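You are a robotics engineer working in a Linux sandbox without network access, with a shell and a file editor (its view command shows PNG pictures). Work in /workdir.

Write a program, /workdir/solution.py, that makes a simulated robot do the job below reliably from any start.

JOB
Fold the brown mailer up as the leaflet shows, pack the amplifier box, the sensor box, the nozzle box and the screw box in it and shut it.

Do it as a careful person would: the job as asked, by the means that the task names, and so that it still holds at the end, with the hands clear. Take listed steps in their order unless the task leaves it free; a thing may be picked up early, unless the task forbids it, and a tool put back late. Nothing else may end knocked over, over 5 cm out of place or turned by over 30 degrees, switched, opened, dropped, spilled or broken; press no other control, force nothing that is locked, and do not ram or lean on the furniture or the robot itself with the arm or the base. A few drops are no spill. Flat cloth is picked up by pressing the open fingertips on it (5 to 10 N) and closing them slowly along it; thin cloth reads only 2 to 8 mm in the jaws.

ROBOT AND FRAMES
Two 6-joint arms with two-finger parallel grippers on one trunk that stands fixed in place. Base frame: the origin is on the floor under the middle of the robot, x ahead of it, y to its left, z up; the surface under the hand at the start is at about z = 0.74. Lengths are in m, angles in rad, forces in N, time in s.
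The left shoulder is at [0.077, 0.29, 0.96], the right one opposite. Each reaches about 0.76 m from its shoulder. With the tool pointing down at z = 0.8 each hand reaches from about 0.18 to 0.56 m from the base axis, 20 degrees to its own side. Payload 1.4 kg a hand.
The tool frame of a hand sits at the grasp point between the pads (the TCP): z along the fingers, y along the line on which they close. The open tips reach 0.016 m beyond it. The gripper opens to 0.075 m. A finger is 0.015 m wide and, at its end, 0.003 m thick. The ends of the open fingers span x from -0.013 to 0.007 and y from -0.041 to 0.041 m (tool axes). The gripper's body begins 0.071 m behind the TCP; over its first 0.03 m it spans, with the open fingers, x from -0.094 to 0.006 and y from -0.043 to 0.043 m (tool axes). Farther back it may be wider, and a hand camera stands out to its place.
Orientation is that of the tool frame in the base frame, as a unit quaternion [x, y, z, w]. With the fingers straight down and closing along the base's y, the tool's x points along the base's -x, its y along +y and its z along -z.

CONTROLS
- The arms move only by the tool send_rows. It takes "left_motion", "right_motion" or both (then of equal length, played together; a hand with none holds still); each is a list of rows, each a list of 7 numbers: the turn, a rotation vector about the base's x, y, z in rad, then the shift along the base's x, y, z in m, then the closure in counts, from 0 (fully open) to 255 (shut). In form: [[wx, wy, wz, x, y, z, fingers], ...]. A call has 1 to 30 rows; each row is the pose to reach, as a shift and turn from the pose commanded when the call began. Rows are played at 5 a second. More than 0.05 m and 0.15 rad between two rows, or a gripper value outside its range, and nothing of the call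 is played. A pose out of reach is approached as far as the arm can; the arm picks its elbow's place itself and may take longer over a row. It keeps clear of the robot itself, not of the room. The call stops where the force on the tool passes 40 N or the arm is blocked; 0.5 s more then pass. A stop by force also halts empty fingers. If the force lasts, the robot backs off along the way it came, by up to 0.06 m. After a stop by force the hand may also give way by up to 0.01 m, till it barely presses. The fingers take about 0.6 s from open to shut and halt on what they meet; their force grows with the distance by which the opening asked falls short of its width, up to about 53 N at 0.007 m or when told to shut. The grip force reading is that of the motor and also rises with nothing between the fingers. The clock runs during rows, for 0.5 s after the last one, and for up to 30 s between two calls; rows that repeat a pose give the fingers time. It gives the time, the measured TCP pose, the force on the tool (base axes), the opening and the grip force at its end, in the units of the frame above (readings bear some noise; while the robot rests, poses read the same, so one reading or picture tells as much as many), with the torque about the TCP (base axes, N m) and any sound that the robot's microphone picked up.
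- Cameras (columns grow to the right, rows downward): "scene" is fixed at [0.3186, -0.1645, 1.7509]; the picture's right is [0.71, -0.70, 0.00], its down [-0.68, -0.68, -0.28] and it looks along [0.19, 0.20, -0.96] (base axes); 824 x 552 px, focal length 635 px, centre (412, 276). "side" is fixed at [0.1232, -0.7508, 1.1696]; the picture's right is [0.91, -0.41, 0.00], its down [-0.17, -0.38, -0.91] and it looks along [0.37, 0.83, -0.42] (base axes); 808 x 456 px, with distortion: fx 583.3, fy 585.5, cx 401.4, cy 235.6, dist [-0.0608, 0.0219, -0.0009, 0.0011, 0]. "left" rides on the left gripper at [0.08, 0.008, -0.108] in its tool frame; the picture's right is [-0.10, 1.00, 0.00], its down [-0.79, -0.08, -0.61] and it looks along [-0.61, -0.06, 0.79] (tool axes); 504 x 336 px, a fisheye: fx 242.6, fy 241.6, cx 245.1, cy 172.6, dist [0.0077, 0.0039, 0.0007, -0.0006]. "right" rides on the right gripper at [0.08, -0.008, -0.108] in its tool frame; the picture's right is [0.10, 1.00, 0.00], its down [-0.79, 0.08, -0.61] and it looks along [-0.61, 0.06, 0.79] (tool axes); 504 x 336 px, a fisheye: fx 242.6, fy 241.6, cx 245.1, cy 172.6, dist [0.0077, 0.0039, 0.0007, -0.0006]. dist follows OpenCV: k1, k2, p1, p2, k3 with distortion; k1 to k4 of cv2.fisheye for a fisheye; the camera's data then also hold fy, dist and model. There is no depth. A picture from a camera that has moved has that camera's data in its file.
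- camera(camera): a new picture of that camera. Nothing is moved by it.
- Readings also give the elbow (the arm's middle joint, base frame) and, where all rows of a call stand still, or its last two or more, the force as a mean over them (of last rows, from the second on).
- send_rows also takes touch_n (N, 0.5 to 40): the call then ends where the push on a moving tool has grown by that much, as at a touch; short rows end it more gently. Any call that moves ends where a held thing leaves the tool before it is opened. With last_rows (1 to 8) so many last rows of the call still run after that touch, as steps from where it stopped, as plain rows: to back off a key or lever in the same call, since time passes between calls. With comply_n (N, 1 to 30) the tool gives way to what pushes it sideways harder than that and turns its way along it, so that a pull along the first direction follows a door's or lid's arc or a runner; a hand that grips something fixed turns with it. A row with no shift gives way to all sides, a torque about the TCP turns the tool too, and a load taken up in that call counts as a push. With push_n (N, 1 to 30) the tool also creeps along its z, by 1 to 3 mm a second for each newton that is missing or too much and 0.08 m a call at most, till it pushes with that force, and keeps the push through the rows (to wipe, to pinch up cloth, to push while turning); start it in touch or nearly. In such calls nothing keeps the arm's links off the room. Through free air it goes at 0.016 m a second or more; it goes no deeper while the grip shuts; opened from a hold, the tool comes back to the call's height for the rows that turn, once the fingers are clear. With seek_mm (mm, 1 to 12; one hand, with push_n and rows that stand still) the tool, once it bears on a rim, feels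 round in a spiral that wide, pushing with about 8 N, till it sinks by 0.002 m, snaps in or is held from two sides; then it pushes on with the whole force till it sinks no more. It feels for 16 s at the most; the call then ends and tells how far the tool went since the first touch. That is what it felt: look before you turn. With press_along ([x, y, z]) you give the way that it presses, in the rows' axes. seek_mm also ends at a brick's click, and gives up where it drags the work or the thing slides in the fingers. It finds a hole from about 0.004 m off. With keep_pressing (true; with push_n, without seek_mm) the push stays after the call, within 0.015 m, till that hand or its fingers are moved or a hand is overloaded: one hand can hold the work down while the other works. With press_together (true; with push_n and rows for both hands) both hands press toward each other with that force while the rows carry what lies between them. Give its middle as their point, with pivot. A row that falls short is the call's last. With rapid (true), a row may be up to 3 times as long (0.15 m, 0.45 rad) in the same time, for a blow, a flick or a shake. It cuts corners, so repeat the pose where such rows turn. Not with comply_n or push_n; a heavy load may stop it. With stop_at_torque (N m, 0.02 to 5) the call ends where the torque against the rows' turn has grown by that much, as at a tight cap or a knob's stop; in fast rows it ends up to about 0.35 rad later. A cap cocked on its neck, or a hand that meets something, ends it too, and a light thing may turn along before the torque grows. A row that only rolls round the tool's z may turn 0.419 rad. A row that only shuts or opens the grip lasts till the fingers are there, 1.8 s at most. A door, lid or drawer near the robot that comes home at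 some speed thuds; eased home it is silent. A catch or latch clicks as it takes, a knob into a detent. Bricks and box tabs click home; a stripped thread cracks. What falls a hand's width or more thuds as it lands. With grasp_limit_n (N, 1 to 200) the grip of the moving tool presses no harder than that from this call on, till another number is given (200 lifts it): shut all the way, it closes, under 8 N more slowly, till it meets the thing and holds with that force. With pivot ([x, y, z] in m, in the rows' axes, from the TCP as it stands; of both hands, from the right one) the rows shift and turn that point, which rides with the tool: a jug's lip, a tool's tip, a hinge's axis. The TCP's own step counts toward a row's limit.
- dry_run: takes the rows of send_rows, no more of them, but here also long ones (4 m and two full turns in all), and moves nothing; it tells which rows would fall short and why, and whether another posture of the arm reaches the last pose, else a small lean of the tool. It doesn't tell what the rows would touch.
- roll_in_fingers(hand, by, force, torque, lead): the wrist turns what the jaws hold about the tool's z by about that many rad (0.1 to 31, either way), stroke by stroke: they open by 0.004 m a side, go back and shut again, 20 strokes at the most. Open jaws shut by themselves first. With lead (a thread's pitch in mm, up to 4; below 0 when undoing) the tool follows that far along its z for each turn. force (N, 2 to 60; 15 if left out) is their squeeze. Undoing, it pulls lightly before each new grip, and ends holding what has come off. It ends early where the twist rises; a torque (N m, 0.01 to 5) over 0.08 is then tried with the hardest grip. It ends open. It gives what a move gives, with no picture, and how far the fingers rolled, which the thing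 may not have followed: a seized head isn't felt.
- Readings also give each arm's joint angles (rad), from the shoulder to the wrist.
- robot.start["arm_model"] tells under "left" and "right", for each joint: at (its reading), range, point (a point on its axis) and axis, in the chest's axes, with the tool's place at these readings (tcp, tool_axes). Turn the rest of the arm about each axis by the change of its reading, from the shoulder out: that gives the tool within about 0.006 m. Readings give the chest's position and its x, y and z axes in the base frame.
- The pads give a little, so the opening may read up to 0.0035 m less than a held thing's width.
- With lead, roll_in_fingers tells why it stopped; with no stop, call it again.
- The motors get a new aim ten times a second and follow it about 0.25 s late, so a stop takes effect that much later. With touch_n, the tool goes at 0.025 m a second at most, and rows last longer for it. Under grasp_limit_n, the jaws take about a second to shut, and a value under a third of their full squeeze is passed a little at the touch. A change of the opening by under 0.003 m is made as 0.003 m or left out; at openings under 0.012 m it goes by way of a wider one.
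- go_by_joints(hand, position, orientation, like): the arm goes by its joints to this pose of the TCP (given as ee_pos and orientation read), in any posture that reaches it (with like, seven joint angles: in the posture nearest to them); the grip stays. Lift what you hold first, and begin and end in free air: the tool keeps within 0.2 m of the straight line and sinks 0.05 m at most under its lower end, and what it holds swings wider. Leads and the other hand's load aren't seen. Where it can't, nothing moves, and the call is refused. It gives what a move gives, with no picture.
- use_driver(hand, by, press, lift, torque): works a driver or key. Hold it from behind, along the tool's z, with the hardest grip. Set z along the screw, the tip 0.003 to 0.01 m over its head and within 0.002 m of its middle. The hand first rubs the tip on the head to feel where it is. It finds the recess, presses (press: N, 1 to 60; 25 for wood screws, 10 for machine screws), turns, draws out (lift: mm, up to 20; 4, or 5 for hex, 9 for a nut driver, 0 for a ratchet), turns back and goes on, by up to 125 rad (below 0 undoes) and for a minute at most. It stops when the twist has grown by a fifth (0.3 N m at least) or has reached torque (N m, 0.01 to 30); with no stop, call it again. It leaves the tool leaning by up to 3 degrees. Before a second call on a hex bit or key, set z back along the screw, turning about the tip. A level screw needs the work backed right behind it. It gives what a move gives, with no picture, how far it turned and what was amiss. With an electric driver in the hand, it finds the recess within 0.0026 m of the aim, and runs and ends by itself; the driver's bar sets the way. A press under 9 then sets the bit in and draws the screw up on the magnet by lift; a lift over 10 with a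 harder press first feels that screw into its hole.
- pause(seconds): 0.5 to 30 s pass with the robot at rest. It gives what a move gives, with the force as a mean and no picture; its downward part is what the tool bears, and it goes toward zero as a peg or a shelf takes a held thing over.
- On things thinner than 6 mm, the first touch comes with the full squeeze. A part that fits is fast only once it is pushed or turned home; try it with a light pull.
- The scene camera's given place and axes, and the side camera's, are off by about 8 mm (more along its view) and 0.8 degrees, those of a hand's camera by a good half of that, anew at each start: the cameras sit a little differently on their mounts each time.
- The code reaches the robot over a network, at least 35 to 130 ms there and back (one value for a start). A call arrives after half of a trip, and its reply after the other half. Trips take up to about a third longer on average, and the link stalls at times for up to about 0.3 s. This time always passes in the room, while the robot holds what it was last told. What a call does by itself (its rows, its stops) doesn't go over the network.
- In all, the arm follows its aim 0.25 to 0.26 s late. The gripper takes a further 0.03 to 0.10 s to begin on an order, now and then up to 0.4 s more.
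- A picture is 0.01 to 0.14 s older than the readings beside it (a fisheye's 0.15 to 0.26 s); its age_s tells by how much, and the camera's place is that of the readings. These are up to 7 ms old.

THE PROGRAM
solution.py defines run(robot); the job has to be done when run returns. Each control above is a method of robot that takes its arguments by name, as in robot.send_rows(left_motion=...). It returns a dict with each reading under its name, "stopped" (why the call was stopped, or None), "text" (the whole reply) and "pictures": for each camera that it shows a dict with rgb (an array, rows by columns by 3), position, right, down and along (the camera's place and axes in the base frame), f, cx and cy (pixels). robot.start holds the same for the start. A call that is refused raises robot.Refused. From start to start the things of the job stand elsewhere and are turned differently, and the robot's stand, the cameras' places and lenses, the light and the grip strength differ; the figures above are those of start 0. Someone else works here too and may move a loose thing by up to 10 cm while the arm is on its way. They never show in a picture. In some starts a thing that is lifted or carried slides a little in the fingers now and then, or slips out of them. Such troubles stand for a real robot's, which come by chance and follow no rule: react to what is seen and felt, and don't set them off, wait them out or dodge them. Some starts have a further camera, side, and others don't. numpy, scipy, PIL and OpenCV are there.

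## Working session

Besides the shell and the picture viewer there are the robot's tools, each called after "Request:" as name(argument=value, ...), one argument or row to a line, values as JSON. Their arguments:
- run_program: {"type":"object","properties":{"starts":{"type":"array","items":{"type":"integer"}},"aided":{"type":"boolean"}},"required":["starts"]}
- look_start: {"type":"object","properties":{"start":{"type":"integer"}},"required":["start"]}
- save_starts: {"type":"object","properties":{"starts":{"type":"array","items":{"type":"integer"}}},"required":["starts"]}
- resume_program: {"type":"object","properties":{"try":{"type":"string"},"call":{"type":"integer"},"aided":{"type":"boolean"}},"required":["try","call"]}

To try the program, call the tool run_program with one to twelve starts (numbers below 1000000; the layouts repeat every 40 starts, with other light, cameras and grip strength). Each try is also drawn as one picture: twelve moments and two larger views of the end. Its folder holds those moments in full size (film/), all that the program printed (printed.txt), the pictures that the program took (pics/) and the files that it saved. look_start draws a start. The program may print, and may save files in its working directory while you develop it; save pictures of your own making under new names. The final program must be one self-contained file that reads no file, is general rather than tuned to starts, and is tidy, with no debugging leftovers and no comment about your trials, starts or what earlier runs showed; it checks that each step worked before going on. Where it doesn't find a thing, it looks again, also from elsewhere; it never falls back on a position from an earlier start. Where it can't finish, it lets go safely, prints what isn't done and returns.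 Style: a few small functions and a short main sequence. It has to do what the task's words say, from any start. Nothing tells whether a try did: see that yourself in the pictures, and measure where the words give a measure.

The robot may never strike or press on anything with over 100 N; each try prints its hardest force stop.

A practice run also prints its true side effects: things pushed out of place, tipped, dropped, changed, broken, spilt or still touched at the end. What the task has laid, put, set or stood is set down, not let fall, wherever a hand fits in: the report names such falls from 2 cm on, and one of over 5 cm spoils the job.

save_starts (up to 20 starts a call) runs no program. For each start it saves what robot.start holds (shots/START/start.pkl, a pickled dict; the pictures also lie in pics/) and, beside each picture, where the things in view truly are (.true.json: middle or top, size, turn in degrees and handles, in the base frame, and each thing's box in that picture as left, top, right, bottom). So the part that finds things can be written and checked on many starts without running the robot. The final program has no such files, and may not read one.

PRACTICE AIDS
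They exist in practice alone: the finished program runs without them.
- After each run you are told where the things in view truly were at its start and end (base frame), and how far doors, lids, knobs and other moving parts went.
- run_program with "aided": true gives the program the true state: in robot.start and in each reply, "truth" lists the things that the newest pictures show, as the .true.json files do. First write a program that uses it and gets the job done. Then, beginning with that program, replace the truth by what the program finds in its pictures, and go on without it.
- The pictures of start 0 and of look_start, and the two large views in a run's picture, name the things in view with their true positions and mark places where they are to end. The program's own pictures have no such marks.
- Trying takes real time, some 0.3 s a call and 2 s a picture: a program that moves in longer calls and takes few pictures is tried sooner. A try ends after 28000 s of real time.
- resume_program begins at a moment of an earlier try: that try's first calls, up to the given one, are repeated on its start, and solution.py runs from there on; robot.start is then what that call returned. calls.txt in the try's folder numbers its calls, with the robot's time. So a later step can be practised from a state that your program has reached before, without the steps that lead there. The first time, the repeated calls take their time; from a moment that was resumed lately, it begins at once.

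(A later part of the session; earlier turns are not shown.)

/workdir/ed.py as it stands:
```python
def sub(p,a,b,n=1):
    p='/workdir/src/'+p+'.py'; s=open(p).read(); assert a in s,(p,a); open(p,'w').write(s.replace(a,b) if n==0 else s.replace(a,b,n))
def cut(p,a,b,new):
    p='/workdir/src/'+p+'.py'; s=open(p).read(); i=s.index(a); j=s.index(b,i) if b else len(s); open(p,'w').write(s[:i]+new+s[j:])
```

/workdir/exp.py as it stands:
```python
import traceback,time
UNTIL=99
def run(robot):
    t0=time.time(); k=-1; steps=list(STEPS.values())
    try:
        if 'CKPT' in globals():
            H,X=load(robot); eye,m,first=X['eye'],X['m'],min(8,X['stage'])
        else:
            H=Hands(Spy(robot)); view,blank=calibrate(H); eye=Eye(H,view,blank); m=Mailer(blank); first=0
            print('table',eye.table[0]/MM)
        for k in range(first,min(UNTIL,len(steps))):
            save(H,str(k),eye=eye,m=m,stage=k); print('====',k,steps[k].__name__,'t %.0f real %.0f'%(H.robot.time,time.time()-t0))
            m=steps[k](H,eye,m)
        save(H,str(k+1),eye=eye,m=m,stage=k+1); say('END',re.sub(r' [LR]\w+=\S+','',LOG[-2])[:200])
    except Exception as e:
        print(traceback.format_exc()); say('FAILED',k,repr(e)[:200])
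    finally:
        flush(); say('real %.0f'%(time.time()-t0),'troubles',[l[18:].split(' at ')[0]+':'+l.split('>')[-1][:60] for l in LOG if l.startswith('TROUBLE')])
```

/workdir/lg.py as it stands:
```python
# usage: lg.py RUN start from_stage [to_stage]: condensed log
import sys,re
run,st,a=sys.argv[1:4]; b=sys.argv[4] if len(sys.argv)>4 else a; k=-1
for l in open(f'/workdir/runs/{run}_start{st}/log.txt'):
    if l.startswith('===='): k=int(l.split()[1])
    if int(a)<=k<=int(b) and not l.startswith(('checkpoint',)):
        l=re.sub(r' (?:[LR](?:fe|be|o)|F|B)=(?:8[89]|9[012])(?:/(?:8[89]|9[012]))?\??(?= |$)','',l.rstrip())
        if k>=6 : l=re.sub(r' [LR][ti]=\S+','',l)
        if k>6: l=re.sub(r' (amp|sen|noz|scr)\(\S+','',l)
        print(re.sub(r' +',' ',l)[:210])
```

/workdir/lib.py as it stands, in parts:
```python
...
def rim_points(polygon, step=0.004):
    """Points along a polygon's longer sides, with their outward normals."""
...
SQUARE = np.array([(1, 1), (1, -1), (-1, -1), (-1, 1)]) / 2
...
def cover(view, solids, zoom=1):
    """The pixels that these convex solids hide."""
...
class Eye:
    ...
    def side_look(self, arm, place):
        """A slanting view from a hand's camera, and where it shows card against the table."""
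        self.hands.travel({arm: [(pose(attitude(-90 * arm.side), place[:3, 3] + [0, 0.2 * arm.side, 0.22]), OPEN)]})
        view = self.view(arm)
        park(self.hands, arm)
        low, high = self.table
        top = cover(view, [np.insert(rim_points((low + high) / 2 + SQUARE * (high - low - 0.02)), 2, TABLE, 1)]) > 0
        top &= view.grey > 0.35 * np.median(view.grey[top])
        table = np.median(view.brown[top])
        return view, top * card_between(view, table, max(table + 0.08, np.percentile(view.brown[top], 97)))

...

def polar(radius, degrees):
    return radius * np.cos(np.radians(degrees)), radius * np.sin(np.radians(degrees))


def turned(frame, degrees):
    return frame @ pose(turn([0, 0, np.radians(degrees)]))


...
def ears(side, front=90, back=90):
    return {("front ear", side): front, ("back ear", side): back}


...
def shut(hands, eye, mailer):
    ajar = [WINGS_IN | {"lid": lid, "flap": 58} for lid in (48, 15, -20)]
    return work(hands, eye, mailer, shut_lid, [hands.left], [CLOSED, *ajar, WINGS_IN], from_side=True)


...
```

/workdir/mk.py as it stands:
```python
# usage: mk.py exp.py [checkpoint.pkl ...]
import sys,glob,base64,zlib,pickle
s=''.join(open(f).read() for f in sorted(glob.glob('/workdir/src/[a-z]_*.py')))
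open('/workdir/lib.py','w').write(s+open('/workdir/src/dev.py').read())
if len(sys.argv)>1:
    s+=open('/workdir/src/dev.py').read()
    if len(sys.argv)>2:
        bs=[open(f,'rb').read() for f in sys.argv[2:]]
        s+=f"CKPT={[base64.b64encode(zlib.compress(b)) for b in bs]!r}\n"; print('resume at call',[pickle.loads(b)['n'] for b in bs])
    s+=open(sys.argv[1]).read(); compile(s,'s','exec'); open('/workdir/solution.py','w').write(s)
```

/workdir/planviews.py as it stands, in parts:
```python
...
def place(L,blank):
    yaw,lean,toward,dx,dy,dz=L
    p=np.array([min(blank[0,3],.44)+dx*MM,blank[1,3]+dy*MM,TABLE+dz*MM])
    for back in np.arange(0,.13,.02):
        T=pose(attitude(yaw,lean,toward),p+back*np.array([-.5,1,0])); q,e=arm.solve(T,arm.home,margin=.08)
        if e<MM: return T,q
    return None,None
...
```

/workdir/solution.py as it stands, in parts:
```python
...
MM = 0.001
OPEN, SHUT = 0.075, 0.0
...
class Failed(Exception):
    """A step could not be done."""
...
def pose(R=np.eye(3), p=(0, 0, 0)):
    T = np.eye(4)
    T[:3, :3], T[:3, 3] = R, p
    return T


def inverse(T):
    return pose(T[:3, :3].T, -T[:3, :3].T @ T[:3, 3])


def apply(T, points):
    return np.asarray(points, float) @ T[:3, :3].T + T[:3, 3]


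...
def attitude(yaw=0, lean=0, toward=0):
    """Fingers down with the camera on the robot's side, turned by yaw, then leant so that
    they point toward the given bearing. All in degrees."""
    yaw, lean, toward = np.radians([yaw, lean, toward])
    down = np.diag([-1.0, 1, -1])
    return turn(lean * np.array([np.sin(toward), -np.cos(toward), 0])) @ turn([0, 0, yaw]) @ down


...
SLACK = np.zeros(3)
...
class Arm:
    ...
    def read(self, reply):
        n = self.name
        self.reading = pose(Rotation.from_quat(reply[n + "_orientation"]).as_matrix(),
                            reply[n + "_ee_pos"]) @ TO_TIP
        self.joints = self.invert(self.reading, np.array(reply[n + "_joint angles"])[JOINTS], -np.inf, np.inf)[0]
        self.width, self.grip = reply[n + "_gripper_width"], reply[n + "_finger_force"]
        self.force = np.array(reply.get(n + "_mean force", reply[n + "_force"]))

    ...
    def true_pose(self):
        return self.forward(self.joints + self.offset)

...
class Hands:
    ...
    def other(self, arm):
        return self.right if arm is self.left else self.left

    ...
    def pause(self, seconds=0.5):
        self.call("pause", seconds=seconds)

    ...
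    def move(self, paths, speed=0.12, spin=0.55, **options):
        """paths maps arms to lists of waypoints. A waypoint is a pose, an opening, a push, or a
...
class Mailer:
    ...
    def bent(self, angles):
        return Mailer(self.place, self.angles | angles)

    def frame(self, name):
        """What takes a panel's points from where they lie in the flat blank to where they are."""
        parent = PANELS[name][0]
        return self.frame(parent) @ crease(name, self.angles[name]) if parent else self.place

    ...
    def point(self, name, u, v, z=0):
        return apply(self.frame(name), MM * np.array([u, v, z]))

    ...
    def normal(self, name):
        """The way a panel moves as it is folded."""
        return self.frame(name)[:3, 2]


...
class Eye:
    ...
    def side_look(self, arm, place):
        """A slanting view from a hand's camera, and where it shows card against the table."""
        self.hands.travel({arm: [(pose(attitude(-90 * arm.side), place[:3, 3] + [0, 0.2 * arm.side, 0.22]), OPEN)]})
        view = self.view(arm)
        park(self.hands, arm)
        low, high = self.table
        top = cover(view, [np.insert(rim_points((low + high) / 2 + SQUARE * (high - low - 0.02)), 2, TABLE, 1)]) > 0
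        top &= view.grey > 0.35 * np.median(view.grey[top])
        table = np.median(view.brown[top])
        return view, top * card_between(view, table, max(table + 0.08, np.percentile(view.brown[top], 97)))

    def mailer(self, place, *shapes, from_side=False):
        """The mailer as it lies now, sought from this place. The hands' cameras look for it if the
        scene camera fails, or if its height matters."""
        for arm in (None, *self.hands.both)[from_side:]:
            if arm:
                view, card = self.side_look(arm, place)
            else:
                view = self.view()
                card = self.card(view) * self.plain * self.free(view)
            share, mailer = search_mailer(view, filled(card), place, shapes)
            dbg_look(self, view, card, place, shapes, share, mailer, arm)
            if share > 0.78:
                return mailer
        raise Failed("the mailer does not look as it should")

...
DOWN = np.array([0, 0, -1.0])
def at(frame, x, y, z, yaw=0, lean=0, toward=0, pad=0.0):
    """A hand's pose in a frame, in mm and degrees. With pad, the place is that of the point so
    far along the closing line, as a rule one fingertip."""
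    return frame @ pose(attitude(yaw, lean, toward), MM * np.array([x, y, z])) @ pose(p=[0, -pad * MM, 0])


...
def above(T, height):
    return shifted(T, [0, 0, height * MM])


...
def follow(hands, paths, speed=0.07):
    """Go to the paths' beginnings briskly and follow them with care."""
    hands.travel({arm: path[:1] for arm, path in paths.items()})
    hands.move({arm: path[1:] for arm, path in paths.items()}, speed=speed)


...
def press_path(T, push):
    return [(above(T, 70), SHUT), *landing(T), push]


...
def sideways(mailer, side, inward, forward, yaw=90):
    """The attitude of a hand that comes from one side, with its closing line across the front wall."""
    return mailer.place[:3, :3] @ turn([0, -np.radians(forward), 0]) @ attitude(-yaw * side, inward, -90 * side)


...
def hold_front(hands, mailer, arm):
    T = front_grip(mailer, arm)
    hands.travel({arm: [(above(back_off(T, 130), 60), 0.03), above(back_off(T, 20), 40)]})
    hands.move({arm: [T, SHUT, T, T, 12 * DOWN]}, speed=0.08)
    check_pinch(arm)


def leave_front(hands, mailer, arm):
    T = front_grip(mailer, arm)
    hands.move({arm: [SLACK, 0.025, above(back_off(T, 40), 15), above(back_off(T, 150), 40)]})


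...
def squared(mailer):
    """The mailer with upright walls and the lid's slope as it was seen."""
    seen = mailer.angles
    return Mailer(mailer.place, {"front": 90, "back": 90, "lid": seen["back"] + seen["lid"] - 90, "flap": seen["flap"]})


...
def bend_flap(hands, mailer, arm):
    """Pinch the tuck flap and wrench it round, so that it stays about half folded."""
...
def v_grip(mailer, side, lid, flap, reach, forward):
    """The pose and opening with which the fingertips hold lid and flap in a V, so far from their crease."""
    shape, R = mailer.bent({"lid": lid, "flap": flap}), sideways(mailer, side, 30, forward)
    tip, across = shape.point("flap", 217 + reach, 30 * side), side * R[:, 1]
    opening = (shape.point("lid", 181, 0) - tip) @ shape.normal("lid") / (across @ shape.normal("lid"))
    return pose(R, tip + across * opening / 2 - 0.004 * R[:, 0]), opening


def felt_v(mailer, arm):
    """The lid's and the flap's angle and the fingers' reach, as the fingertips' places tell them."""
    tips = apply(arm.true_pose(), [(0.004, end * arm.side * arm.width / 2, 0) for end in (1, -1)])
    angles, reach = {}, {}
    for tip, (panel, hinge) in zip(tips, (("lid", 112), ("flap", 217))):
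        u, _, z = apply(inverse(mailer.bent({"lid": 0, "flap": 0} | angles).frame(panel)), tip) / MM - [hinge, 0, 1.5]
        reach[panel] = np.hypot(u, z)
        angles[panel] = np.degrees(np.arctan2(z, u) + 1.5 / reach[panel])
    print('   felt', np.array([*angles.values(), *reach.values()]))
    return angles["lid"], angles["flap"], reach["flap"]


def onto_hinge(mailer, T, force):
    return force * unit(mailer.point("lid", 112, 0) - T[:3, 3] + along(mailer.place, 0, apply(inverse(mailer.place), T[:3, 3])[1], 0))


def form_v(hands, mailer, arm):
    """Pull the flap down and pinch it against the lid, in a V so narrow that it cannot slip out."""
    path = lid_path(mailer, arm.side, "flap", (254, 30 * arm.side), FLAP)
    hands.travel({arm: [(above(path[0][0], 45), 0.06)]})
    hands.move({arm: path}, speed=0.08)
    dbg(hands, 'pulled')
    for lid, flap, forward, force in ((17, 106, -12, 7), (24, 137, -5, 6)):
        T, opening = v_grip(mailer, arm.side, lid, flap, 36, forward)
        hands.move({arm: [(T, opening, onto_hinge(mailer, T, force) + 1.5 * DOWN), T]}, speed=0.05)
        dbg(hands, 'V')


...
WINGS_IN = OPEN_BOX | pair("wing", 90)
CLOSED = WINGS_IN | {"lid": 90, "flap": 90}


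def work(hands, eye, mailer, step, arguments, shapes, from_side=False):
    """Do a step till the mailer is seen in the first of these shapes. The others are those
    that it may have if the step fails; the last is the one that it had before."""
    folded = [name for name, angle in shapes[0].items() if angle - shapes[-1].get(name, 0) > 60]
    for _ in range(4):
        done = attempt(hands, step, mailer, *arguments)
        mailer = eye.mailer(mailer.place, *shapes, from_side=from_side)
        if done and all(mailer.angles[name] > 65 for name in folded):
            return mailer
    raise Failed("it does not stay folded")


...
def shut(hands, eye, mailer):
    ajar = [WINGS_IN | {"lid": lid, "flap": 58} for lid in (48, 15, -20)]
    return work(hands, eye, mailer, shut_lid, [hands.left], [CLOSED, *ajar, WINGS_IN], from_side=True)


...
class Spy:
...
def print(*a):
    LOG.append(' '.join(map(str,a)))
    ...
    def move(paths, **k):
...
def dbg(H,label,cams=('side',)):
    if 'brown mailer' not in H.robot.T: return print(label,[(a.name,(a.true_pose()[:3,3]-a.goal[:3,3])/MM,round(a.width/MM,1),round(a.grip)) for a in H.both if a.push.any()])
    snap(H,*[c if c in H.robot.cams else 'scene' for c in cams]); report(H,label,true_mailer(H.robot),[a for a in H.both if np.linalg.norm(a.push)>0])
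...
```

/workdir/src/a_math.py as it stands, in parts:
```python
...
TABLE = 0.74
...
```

```bash
cd /workdir && sed -n 75,81p src/c_vision.py; cat > undef.py <<'E'
# crude undefined-name / unused-definition check
import ast,builtins,sys,symtable,re
s=open(sys.argv[1]).read(); t=symtable.symtable(s,'s','exec'); top={x.get_name() for x in t.get_symbols() if x.is_assigned() or x.is_imported()}
used=set()
def walk(t):
    for x in t.get_symbols():
        if x.is_global() and x.is_referenced():
            used.add(x.get_name())
            if x.get_name() not in top and not hasattr(builtins,x.get_name()): print('undefined',x.get_name(),'in',t.get_name())
    for c in t.get_children(): walk(c)
walk(t); print('unused',sorted(top-used))
E
python3 undef.py solution.py
```

```text
            found += [np.r_[a + along * t, normal] for t in np.arange(0.003, length - 0.002, step)]
    found = np.array([f for f in found if within(polygon, f[:2] + 0.006 * f[2:]) < -0.003])
    return found[:, :2], found[:, 2:]


RIM, RIM_NORMALS = rim_points(OUTLINE)

unused ['polar', 'res', 'run', 'trace', 'truth', 'untrace']
```

```bash
cd /workdir && python3 - <<'E'
from ed import *
sub('f_look','''        top = cover(view, [np.insert(rim_points((low + high) / 2 + SQUARE * (high - low - 0.02)), 2, TABLE, 1)]) > 0
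''','''        top = cover(view, [np.array(list(product(*np.linspace(low + 0.01, high - 0.01, 12).T, [TABLE])))]) > 0
''')
cut('g_fold','def polar','def turned','')
E
python3 mk.py exp.py runs/091_start6/ck_10.pkl
```

```text
resume at call [364]
```

Request:
resume_program(
  try="091_start6",
  call=363,
  aided=true,
)

```text
start 6: the program ran to its end; ended at 1067 s after 26 calls; force stops 0; side effects: none; picture: runs/096_start6/film.png
truly, at the start (base frame, m): brown mailer middle [0.489, 0.006, 0.741], turned 99.0 degrees; amplifier box middle [0.408, 0.4, 0.749], turned 81.0 degrees; brown mailer inside top [0.485, 0.005, 0.743], turned 99.0 degrees; sensor box middle [0.568, 0.329, 0.749], turned -23.0 degrees; nozzle box middle [0.413, -0.201, 0.749], turned -34.0 degrees; screw box middle [0.649, -0.242, 0.749], turned 148.0 degrees; blue t-shirt middle [0.528, -0.552, 0.73], its own corners (two of the hem, then the upper outer ends) [[0.605, -0.368, 0.722], [0.677, -0.443, 0.722], [0.504, -0.552, 0.733], [0.558, -0.568, 0.729]], the middle of its top edge [0.734, -0.665, 0.732], 29% lying open; brown mailer left lid wing middle [0.342, -0.122, 0.741], turned to 0.0 degrees (shut 90.0, open 0.0); brown mailer left back ear middle [0.426, -0.119, 0.741], turned to 0.0 degrees (shut 90.0, open 0.0); brown mailer left inner wall middle [0.518, -0.179, 0.741], turned to 0.0 degrees (shut 90.0, open 0.0); brown mailer left wall top middle [0.513, -0.147, 0.741], turned to 0.0 degrees (shut 90.0, open 0.0); brown mailer right inner wall middle [0.46, 0.19, 0.741], turned to 0.0 degrees (shut 90.0, open 0.0)
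truly, at the end (base frame, m): blue t-shirt middle [0.528, -0.552, 0.73], its own corners (two of the hem, then the upper outer ends) [[0.605, -0.368, 0.722], [0.677, -0.443, 0.722], [0.504, -0.552, 0.733], [0.558, -0.568, 0.729]], the middle of its top edge [0.734, -0.665, 0.732], 29% lying open; spare lead coupler middle [0.288, 0.898, 0.807], turned 0.0 degrees
truly, parts that move: brown mailer left lid wing turns from 90 (shut) to 0 (open) degrees: 0 at the start, 0 to 90.6 on the way, 90.5 at the end; brown mailer left back ear turns from 90 (shut) to 0 (open) degrees: 0 at the start, 0 to 0 on the way, 0 at the end; brown mailer left inner wall turns from 90 (shut) to 0 (open) degrees: 0 at the start, 0 to 92.6 on the way, 92.6 at the end; brown mailer left wall top turns from 90 (shut) to 0 (open) degrees: 0 at the start, 0 to 86.9 on the way, 86.7 at the end; brown mailer right inner wall turns from 90 (shut) to 0 (open) degrees: 0 at the start, 0 to 92.1 on the way, 92.1 at the end; brown mailer right wall top turns from 90 (shut) to 0 (open) degrees: 87.4 at the start, 87.2 to 87.4 on the way, 87.2 at the end; brown mailer right outer wall turns from 90 (shut) to 0 (open) degrees: 89.5 at the start, 89.5 to 89.5 on the way, 89.5 at the end; brown mailer front wall turns from 90 (shut) to 0 (open) degrees: 90.6 at the start, 89.4 to 90.6 on the way, 89.4 at the end
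END [390] SEE-left q0.98 [406.8  -9.9] 3.1 err [-3.2  1.1] -0.9 F=90/89 B=90/91 lid=90/78 flap=90/99 amp(7,54,12,-4,t0) sen(31,-0,12,87,t0) noz(6,-55,12,3,t0) scr(-19,-7,12,-90,t0)
real 108 troubles []
```

```bash
cd /workdir && python3 lg.py 096 6 8 | grep -v 'right tip' | cut -c1-200; ls runs/096_start6/l*.jpg
```

```text
==== 8 shut t 0 real 0
[369] wrenched: Lw=91 Rw=90 lid=-41 flap=104 | ([0.427, -0.012, 0.741], 0.0, 0)
 left tip [113.8 34.6 143.2] goal [110.6 34.8 144.6] F [0.6 1.7 6. ] w 2.0 g 54.4 rot 1.0
[373] pulled: Lw=91 Rw=90 lid=21 flap=90 | ([0.427, -0.012, 0.741], 0.0, 0)
 left tip [ 27.3 34.4 144.2] goal [ 34.4 31.3 156.1] F [-11.9 3.6 0.9] w 72.2 g 0.9 rot 2.8
[375] V: Lw=91 Rw=90 lid=27 flap=118 | ([0.427, -0.012, 0.741], 0.0, 0)
 left tip [ 13.3 34.1 127.5] goal [ 12.8 27.7 139.2] F [-0.6 -0.2 6. ] w 42.1 g 1.9 rot 2.2
[377] V: Lw=91 Rw=90 lid=22 flap=142 | ([0.427, -0.012, 0.741], 0.0, 0)
 left tip [ 19.1 32.6 115.4] goal [ 13.4 27.7 122.5] F [-2.3 1.8 4.4] w 32.4 g 1.8 rot 1.5
 felt [ 20.9 143.7 56. 45. ]
[381] in: Lw=91 Rw=90 lid=63 flap=149 | ([0.431, -0.014, 0.741], 1.0, 0)
 left tip [-6.9 30.2 73.7] goal [-10.4 29.8 68.8] F [-0.6 1.3 7.8] w 30.0 g 3.9 rot 1.4
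 felt [ 66.1 151.4 48.4 47.3]
[383] shut: Lw=90 Rw=90 lid=85 flap=96 | ([0.409, -0.011, 0.741], 4.0, 0)
 left tip [-23.7 33.9 61.7] goal [-24.2 31.6 61. ] F [-4.7 0.8 13.9] w 57.7 g 9.0 rot 1.6
[390] SEE-left q0.98 [406.8 -9.9] 3.1 err [-3.2 1.1] -0.9 lid=90/78 flap=90/99 Lw=90/90 Rw=90/90
runs/096_start6/l390.jpg
```

View /workdir/runs/096_start6/l390.jpg

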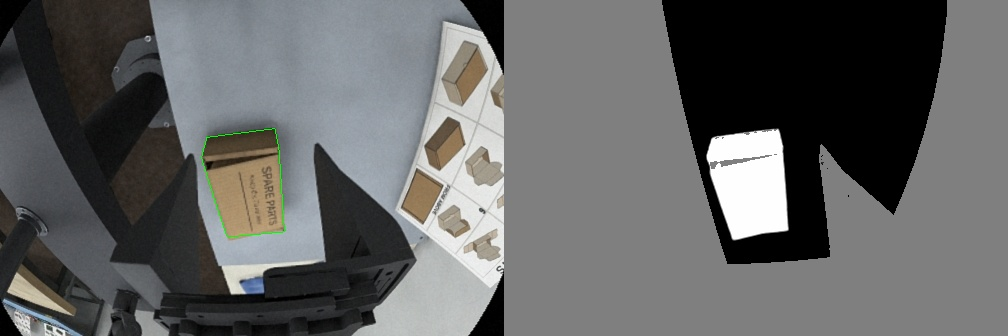

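```bash
cd /workdir && python3 - <<'E'
from ed import *
sub('f_look','pose(attitude(-90 * arm.side), place[:3, 3] + [0, 0.2 * arm.side, 0.22]), OPEN)]})','T, OPEN)]})')
sub('f_look','''against the table."""
''','''against the table."""
        T = pose(attitude(-90 * arm.side, 27, -90 * arm.side), place[:3, 3] + [0, 0.17 * arm.side, 0.185])
''')
cut('j_close','def felt_v','def onto_hinge','''def felt_v(mailer, arm):
    """The lid's and the flap's angle and how far from their hinges they are held, as the fingertips' places tell."""
    tips = apply(arm.true_pose(), [(0.004, end * arm.side * arm.width / 2, 0) for end in (1, -1)])
    angles, reach = {"lid": 0, "flap": 0}, {}
    for tip, (panel, hinge) in zip(tips, (("lid", 112), ("flap", 217))):
        u, _, z = apply(inverse(mailer.bent(angles).frame(panel)), tip) / MM - [hinge, 0, 1.5]
        reach[panel] = np.hypot(u, z)
        angles[panel] = np.degrees(np.arctan2(z, u) + 1.5 / reach[panel])
    print('   felt', np.array([*angles.values(), *reach.values()]))
    return angles["lid"], angles["flap"], np.clip(reach["flap"], 25, 48)


''')
sub('j_close','''    opening = (shape.point("lid", 181, 0) - tip)''','''    opening = (shape.point("lid", 217, 0) - tip)''')
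cut('j_close','    for lid, flap, forward, force in ((17',None,'''    (T, opening), force = v_grip(mailer, arm.side, 17, 106, 36, -12), 7
    for _ in range(4):
        hands.move({arm: [(T, min(opening, arm.width - 0.003), onto_hinge(mailer, T, force) + 1.5 * DOWN), T, T]}, speed=0.05)
        dbg(hands, 'V')
        lid, flap, reach = felt_v(mailer, arm)
        if flap > 128:
            return lid, flap, reach
        (T, opening), force = v_grip(mailer, arm.side, lid, 135, reach, lid - 29), 4
    raise Failed("the flap slips out of the fingers")


def push_down_path(mailer, side, reach):
    """The path on which the finger on the flap lets go and the other one pushes the lid shut."""
    path = []
    for lid, opening, forward, force in ((71, 43, 22, 4), (73, 56, 2, 5), (82, 62, -12, 6), (90, 62, -14, 8), (90, 62, -14, 12)):
        shape, R = mailer.bent({"lid": lid}), sideways(mailer, side, 25, forward)
        finger = shape.point("lid", 217 - reach, 30 * side)
        path.append((pose(R, finger - R[:, 1] * side * opening * MM / 2), opening * MM, force * shape.normal("lid")))
    return path


def shut_lid(hands, mailer, arm):
    """Swing the lid down with its flap held in, till that is behind the front wall."""
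    mailer, holder = squared(mailer), hands.other(arm)
    hold_front(hands, mailer, holder)
    bend_flap(hands, mailer, arm)
    lid, flap, reach = form_v(hands, mailer, arm)
    swing = [v_grip(mailer, arm.side, angle, flap, reach, 0.8 * (angle - 29))[0] for angle in np.linspace(lid, 70, 7)]
    hands.move({arm: [(swing[0], 3 * DOWN)]}, speed=0.05)
    leave_front(hands, mailer, holder)
    hands.move({arm: swing[1:]}, speed=0.055)
    dbg(hands, 'in'); felt_v(mailer, arm)
    hands.move({arm: push_down_path(mailer, arm.side, reach + 2)}, speed=0.05)
    dbg(hands, 'shut')
    hands.pause(10)
    hands.move({arm: [SLACK, above(arm.goal, 10)]}, speed=0.03)


def press_lid(hands, mailer, arm):
    T = at(mailer.place, -30, 0, 61, -90 * arm.side, 20, -90 * arm.side)
    follow(hands, {arm: press_path(T, 12 * DOWN)}, 0.05)
    dbg(hands, 'pressed')
    hands.pause(10)
    hands.move({arm: [SLACK, above(T, 10)]}, speed=0.03)
''')
sub('k_main','from_side=False):','from_side=False, tolerance=28):')
sub('k_main','all(mailer.angles[name] > 65 for name in folded)','all(mailer.angles[name] > shapes[0][name] - tolerance for name in folded)')
cut('k_main','    ajar = [','STEPS =','''    shapes = [WINGS_IN | {"lid": lid, "flap": flap} for lid, flap in ((90, 90), (77, 99), (48, 58), (15, 58), (-20, 58), (-22, 0))]
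    mailer = work(hands, eye, mailer, shut_lid, [hands.left], shapes, from_side=True, tolerance=22)
    return work(hands, eye, mailer, press_lid, [hands.left], shapes, from_side=True, tolerance=5)


''')
sub('k_main','CLOSED = WINGS_IN | {"lid": 90, "flap": 90}\n','')
E
python3 mk.py exp.py runs/091_start6/ck_10.pkl; python3 undef.py solution.py
```

```text
resume at call [364]
unused ['res', 'run', 'trace', 'truth', 'untrace']
```

Request:
resume_program(
  try="091_start6",
  call=363,
  aided=true,
)

```text
start 6: the program ran to its end; ended at 1097 s after 41 calls; force stops 0; side effects: none; picture: runs/097_start6/film.png
truly, at the start (base frame, m): brown mailer middle [0.489, 0.006, 0.741], turned 99.0 degrees; amplifier box middle [0.408, 0.4, 0.749], turned 81.0 degrees; brown mailer inside top [0.485, 0.005, 0.743], turned 99.0 degrees; sensor box middle [0.568, 0.329, 0.749], turned -23.0 degrees; nozzle box middle [0.413, -0.201, 0.749], turned -34.0 degrees; screw box middle [0.649, -0.242, 0.749], turned 148.0 degrees; blue t-shirt middle [0.528, -0.552, 0.73], its own corners (two of the hem, then the upper outer ends) [[0.605, -0.368, 0.722], [0.677, -0.443, 0.722], [0.504, -0.552, 0.733], [0.558, -0.568, 0.729]], the middle of its top edge [0.734, -0.665, 0.732], 29% lying open; brown mailer left lid wing middle [0.342, -0.122, 0.741], turned to 0.0 degrees (shut 90.0, open 0.0); brown mailer left back ear middle [0.426, -0.119, 0.741], turned to 0.0 degrees (shut 90.0, open 0.0); brown mailer left inner wall middle [0.518, -0.179, 0.741], turned to 0.0 degrees (shut 90.0, open 0.0); brown mailer left wall top middle [0.513, -0.147, 0.741], turned to 0.0 degrees (shut 90.0, open 0.0); brown mailer right inner wall middle [0.46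, 0.19, 0.741], turned to 0.0 degrees (shut 90.0, open 0.0)
truly, at the end (base frame, m): spare lead coupler middle [0.288, 0.898, 0.807], turned 0.0 degrees; blue t-shirt middle [0.528, -0.552, 0.73], its own corners (two of the hem, then the upper outer ends) [[0.605, -0.368, 0.722], [0.677, -0.443, 0.722], [0.504, -0.552, 0.733], [0.558, -0.568, 0.729]], the middle of its top edge [0.734, -0.665, 0.732], 29% lying open; spare lead plug middle [0.103, 0.916, 0.816], turned 0.0 degrees
truly, parts that move: brown mailer left lid wing turns from 90 (shut) to 0 (open) degrees: 0 at the start, 0 to 90.6 on the way, 90.5 at the end; brown mailer left back ear turns from 90 (shut) to 0 (open) degrees: 0 at the start, 0 to 0 on the way, 0 at the end; brown mailer left inner wall turns from 90 (shut) to 0 (open) degrees: 0 at the start, 0 to 92.5 on the way, 92.5 at the end; brown mailer left wall top turns from 90 (shut) to 0 (open) degrees: 0 at the start, 0 to 86.9 on the way, 86.8 at the end; brown mailer right inner wall turns from 90 (shut) to 0 (open) degrees: 0 at the start, 0 to 92.1 on the way, 92.1 at the end; brown mailer right wall top turns from 90 (shut) to 0 (open) degrees: 87.4 at the start, 87.2 to 87.4 on the way, 87.2 at the end; brown mailer right outer wall turns from 90 (shut) to 0 (open) degrees: 89.5 at the start, 89.5 to 89.5 on the way, 89.5 at the end; brown mailer front wall turns from 90 (shut) to 0 (open) degrees: 90.6 at the start, 89.2 to 90.6 on the way, 89.3 at the end
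END [405] SEE-left q0.99 [420.9  -8.2] 4.5 err [-1.1 -0.2] -0.5 F=90/89 B=91/91 lid=90/91 flap=90/88 amp(6,54,12,-4,t0) sen(30,-1,12,88,t0) noz(6,-54,12,3,t0) scr(-19,-6,12,-90,t0)
real 135 troubles []
```

```bash
cd /workdir && python3 lg.py 097 6 8 | grep -v 'right tip' | cut -c1-200; ls runs/097_start6/l*.jpg
```

```text
==== 8 shut t 0 real 0
[369] wrenched: Lw=91 Rw=90 lid=-38 flap=100 | ([0.427, -0.012, 0.741], 0.0, 0)
 left tip [114.4 36.1 144.4] goal [110.6 34.8 144.6] F [0.8 0.3 5.3] w 2.0 g 54.4 rot 0.6
[373] pulled: Lw=91 Rw=90 lid=20 flap=86 | ([0.427, -0.012, 0.741], 0.0, 0)
 left tip [ 33.1 35.5 149.7] goal [ 34.4 31.3 156.1] F [-6.5 2.6 3.3] w 71.8 g 0.3 rot 1.7
[375] V: Lw=91 Rw=90 lid=30 flap=110 | ([0.427, -0.012, 0.741], 0.0, 0)
 left tip [ 9.5 35.8 128.4] goal [ 12.8 27.7 139.2] F [-10.1 4.1 4.7] w 42.1 g 2.3 rot 2.7
 felt [ 22.5 115.1 66.7 35.3]
[377] V: Lw=91 Rw=90 lid=37 flap=118 | ([0.427, -0.012, 0.741], 0.0, 0)
 left tip [ 0.7 35.2 122.1] goal [ 14.4 27.7 124.7] F [ 4.9 -1.9 6.5] w 32.0 g 3.2 rot 4.1
 felt [ 34.2 125.9 69. 25.3]
 STOP 378 send_rows stopped in row 3 (left hand): the held thing left the tool; the commanded p
[380] V: Lw=91 Rw=90 lid=36 flap=138 | ([0.427, -0.012, 0.741], 0.0, 0)
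 left tip [ 0.4 33.9 120.9] goal [ -0.2 27.6 124.8] F [1.3 1.1 5.1] w 22.2 g 3.0 rot 1.5
 felt [ 36. 142. 73.6 26.5]
[384] in: Lw=91 Rw=88 lid=72 flap=136 | ([0.432, -0.014, 0.741], 0.0, 0)
 left tip [-30.1 32.5 77. ] goal [-28.3 29.5 80.3] F [-1.2 1.3 6.5] w 22.6 g 4.6 rot 1.3
 felt [ 73.4 143.7 71.6 24.2]
[386] shut: Lw=90 Rw=89 lid=92 flap=88 | ([0.422, -0.008, 0.741], 5.0, 0)
 left tip [-45.4 36.5 64.3] goal [-45.4 30.8 68.5] F [-4.6 2. 12.6] w 62.8 g 0.0 rot 2.5
[395] SEE-left q0.98 [419.5 -8.3] 3.7 err [-2.5 -0.3] -1.3 lid=90/91 flap=90/89 Lw=90/90 Rw=90/89?
[398] pressed: Lw=90 Rw=89 lid=91 flap=88 | ([0.422, -0.008, 0.741], 5.0, 0)
 left tip [-36. 2.7 56. ] goal [-32.5 0.6 61. ] F [ 4.2 -2.4 15.8] w 0.0 g 42.2 rot 0.8
[405] SEE-left q0.99 [420.9 -8.2] 4.5 err [-1.1 -0.2] -0.5 lid=90/91 flap=90/88 Lw=90/90 Rw=90/89?
runs/097_start6/l395.jpg
runs/097_start6/l405.jpg
```

```bash
cd /workdir && python3 - <<'E'
from ed import *
sub('j_close','135, reach, lid - 29), 4','135, reach, lid - 29), 6 if flap < 120 else 3')
E
python3 mk.py exp.py
```

```text
(no output)
```

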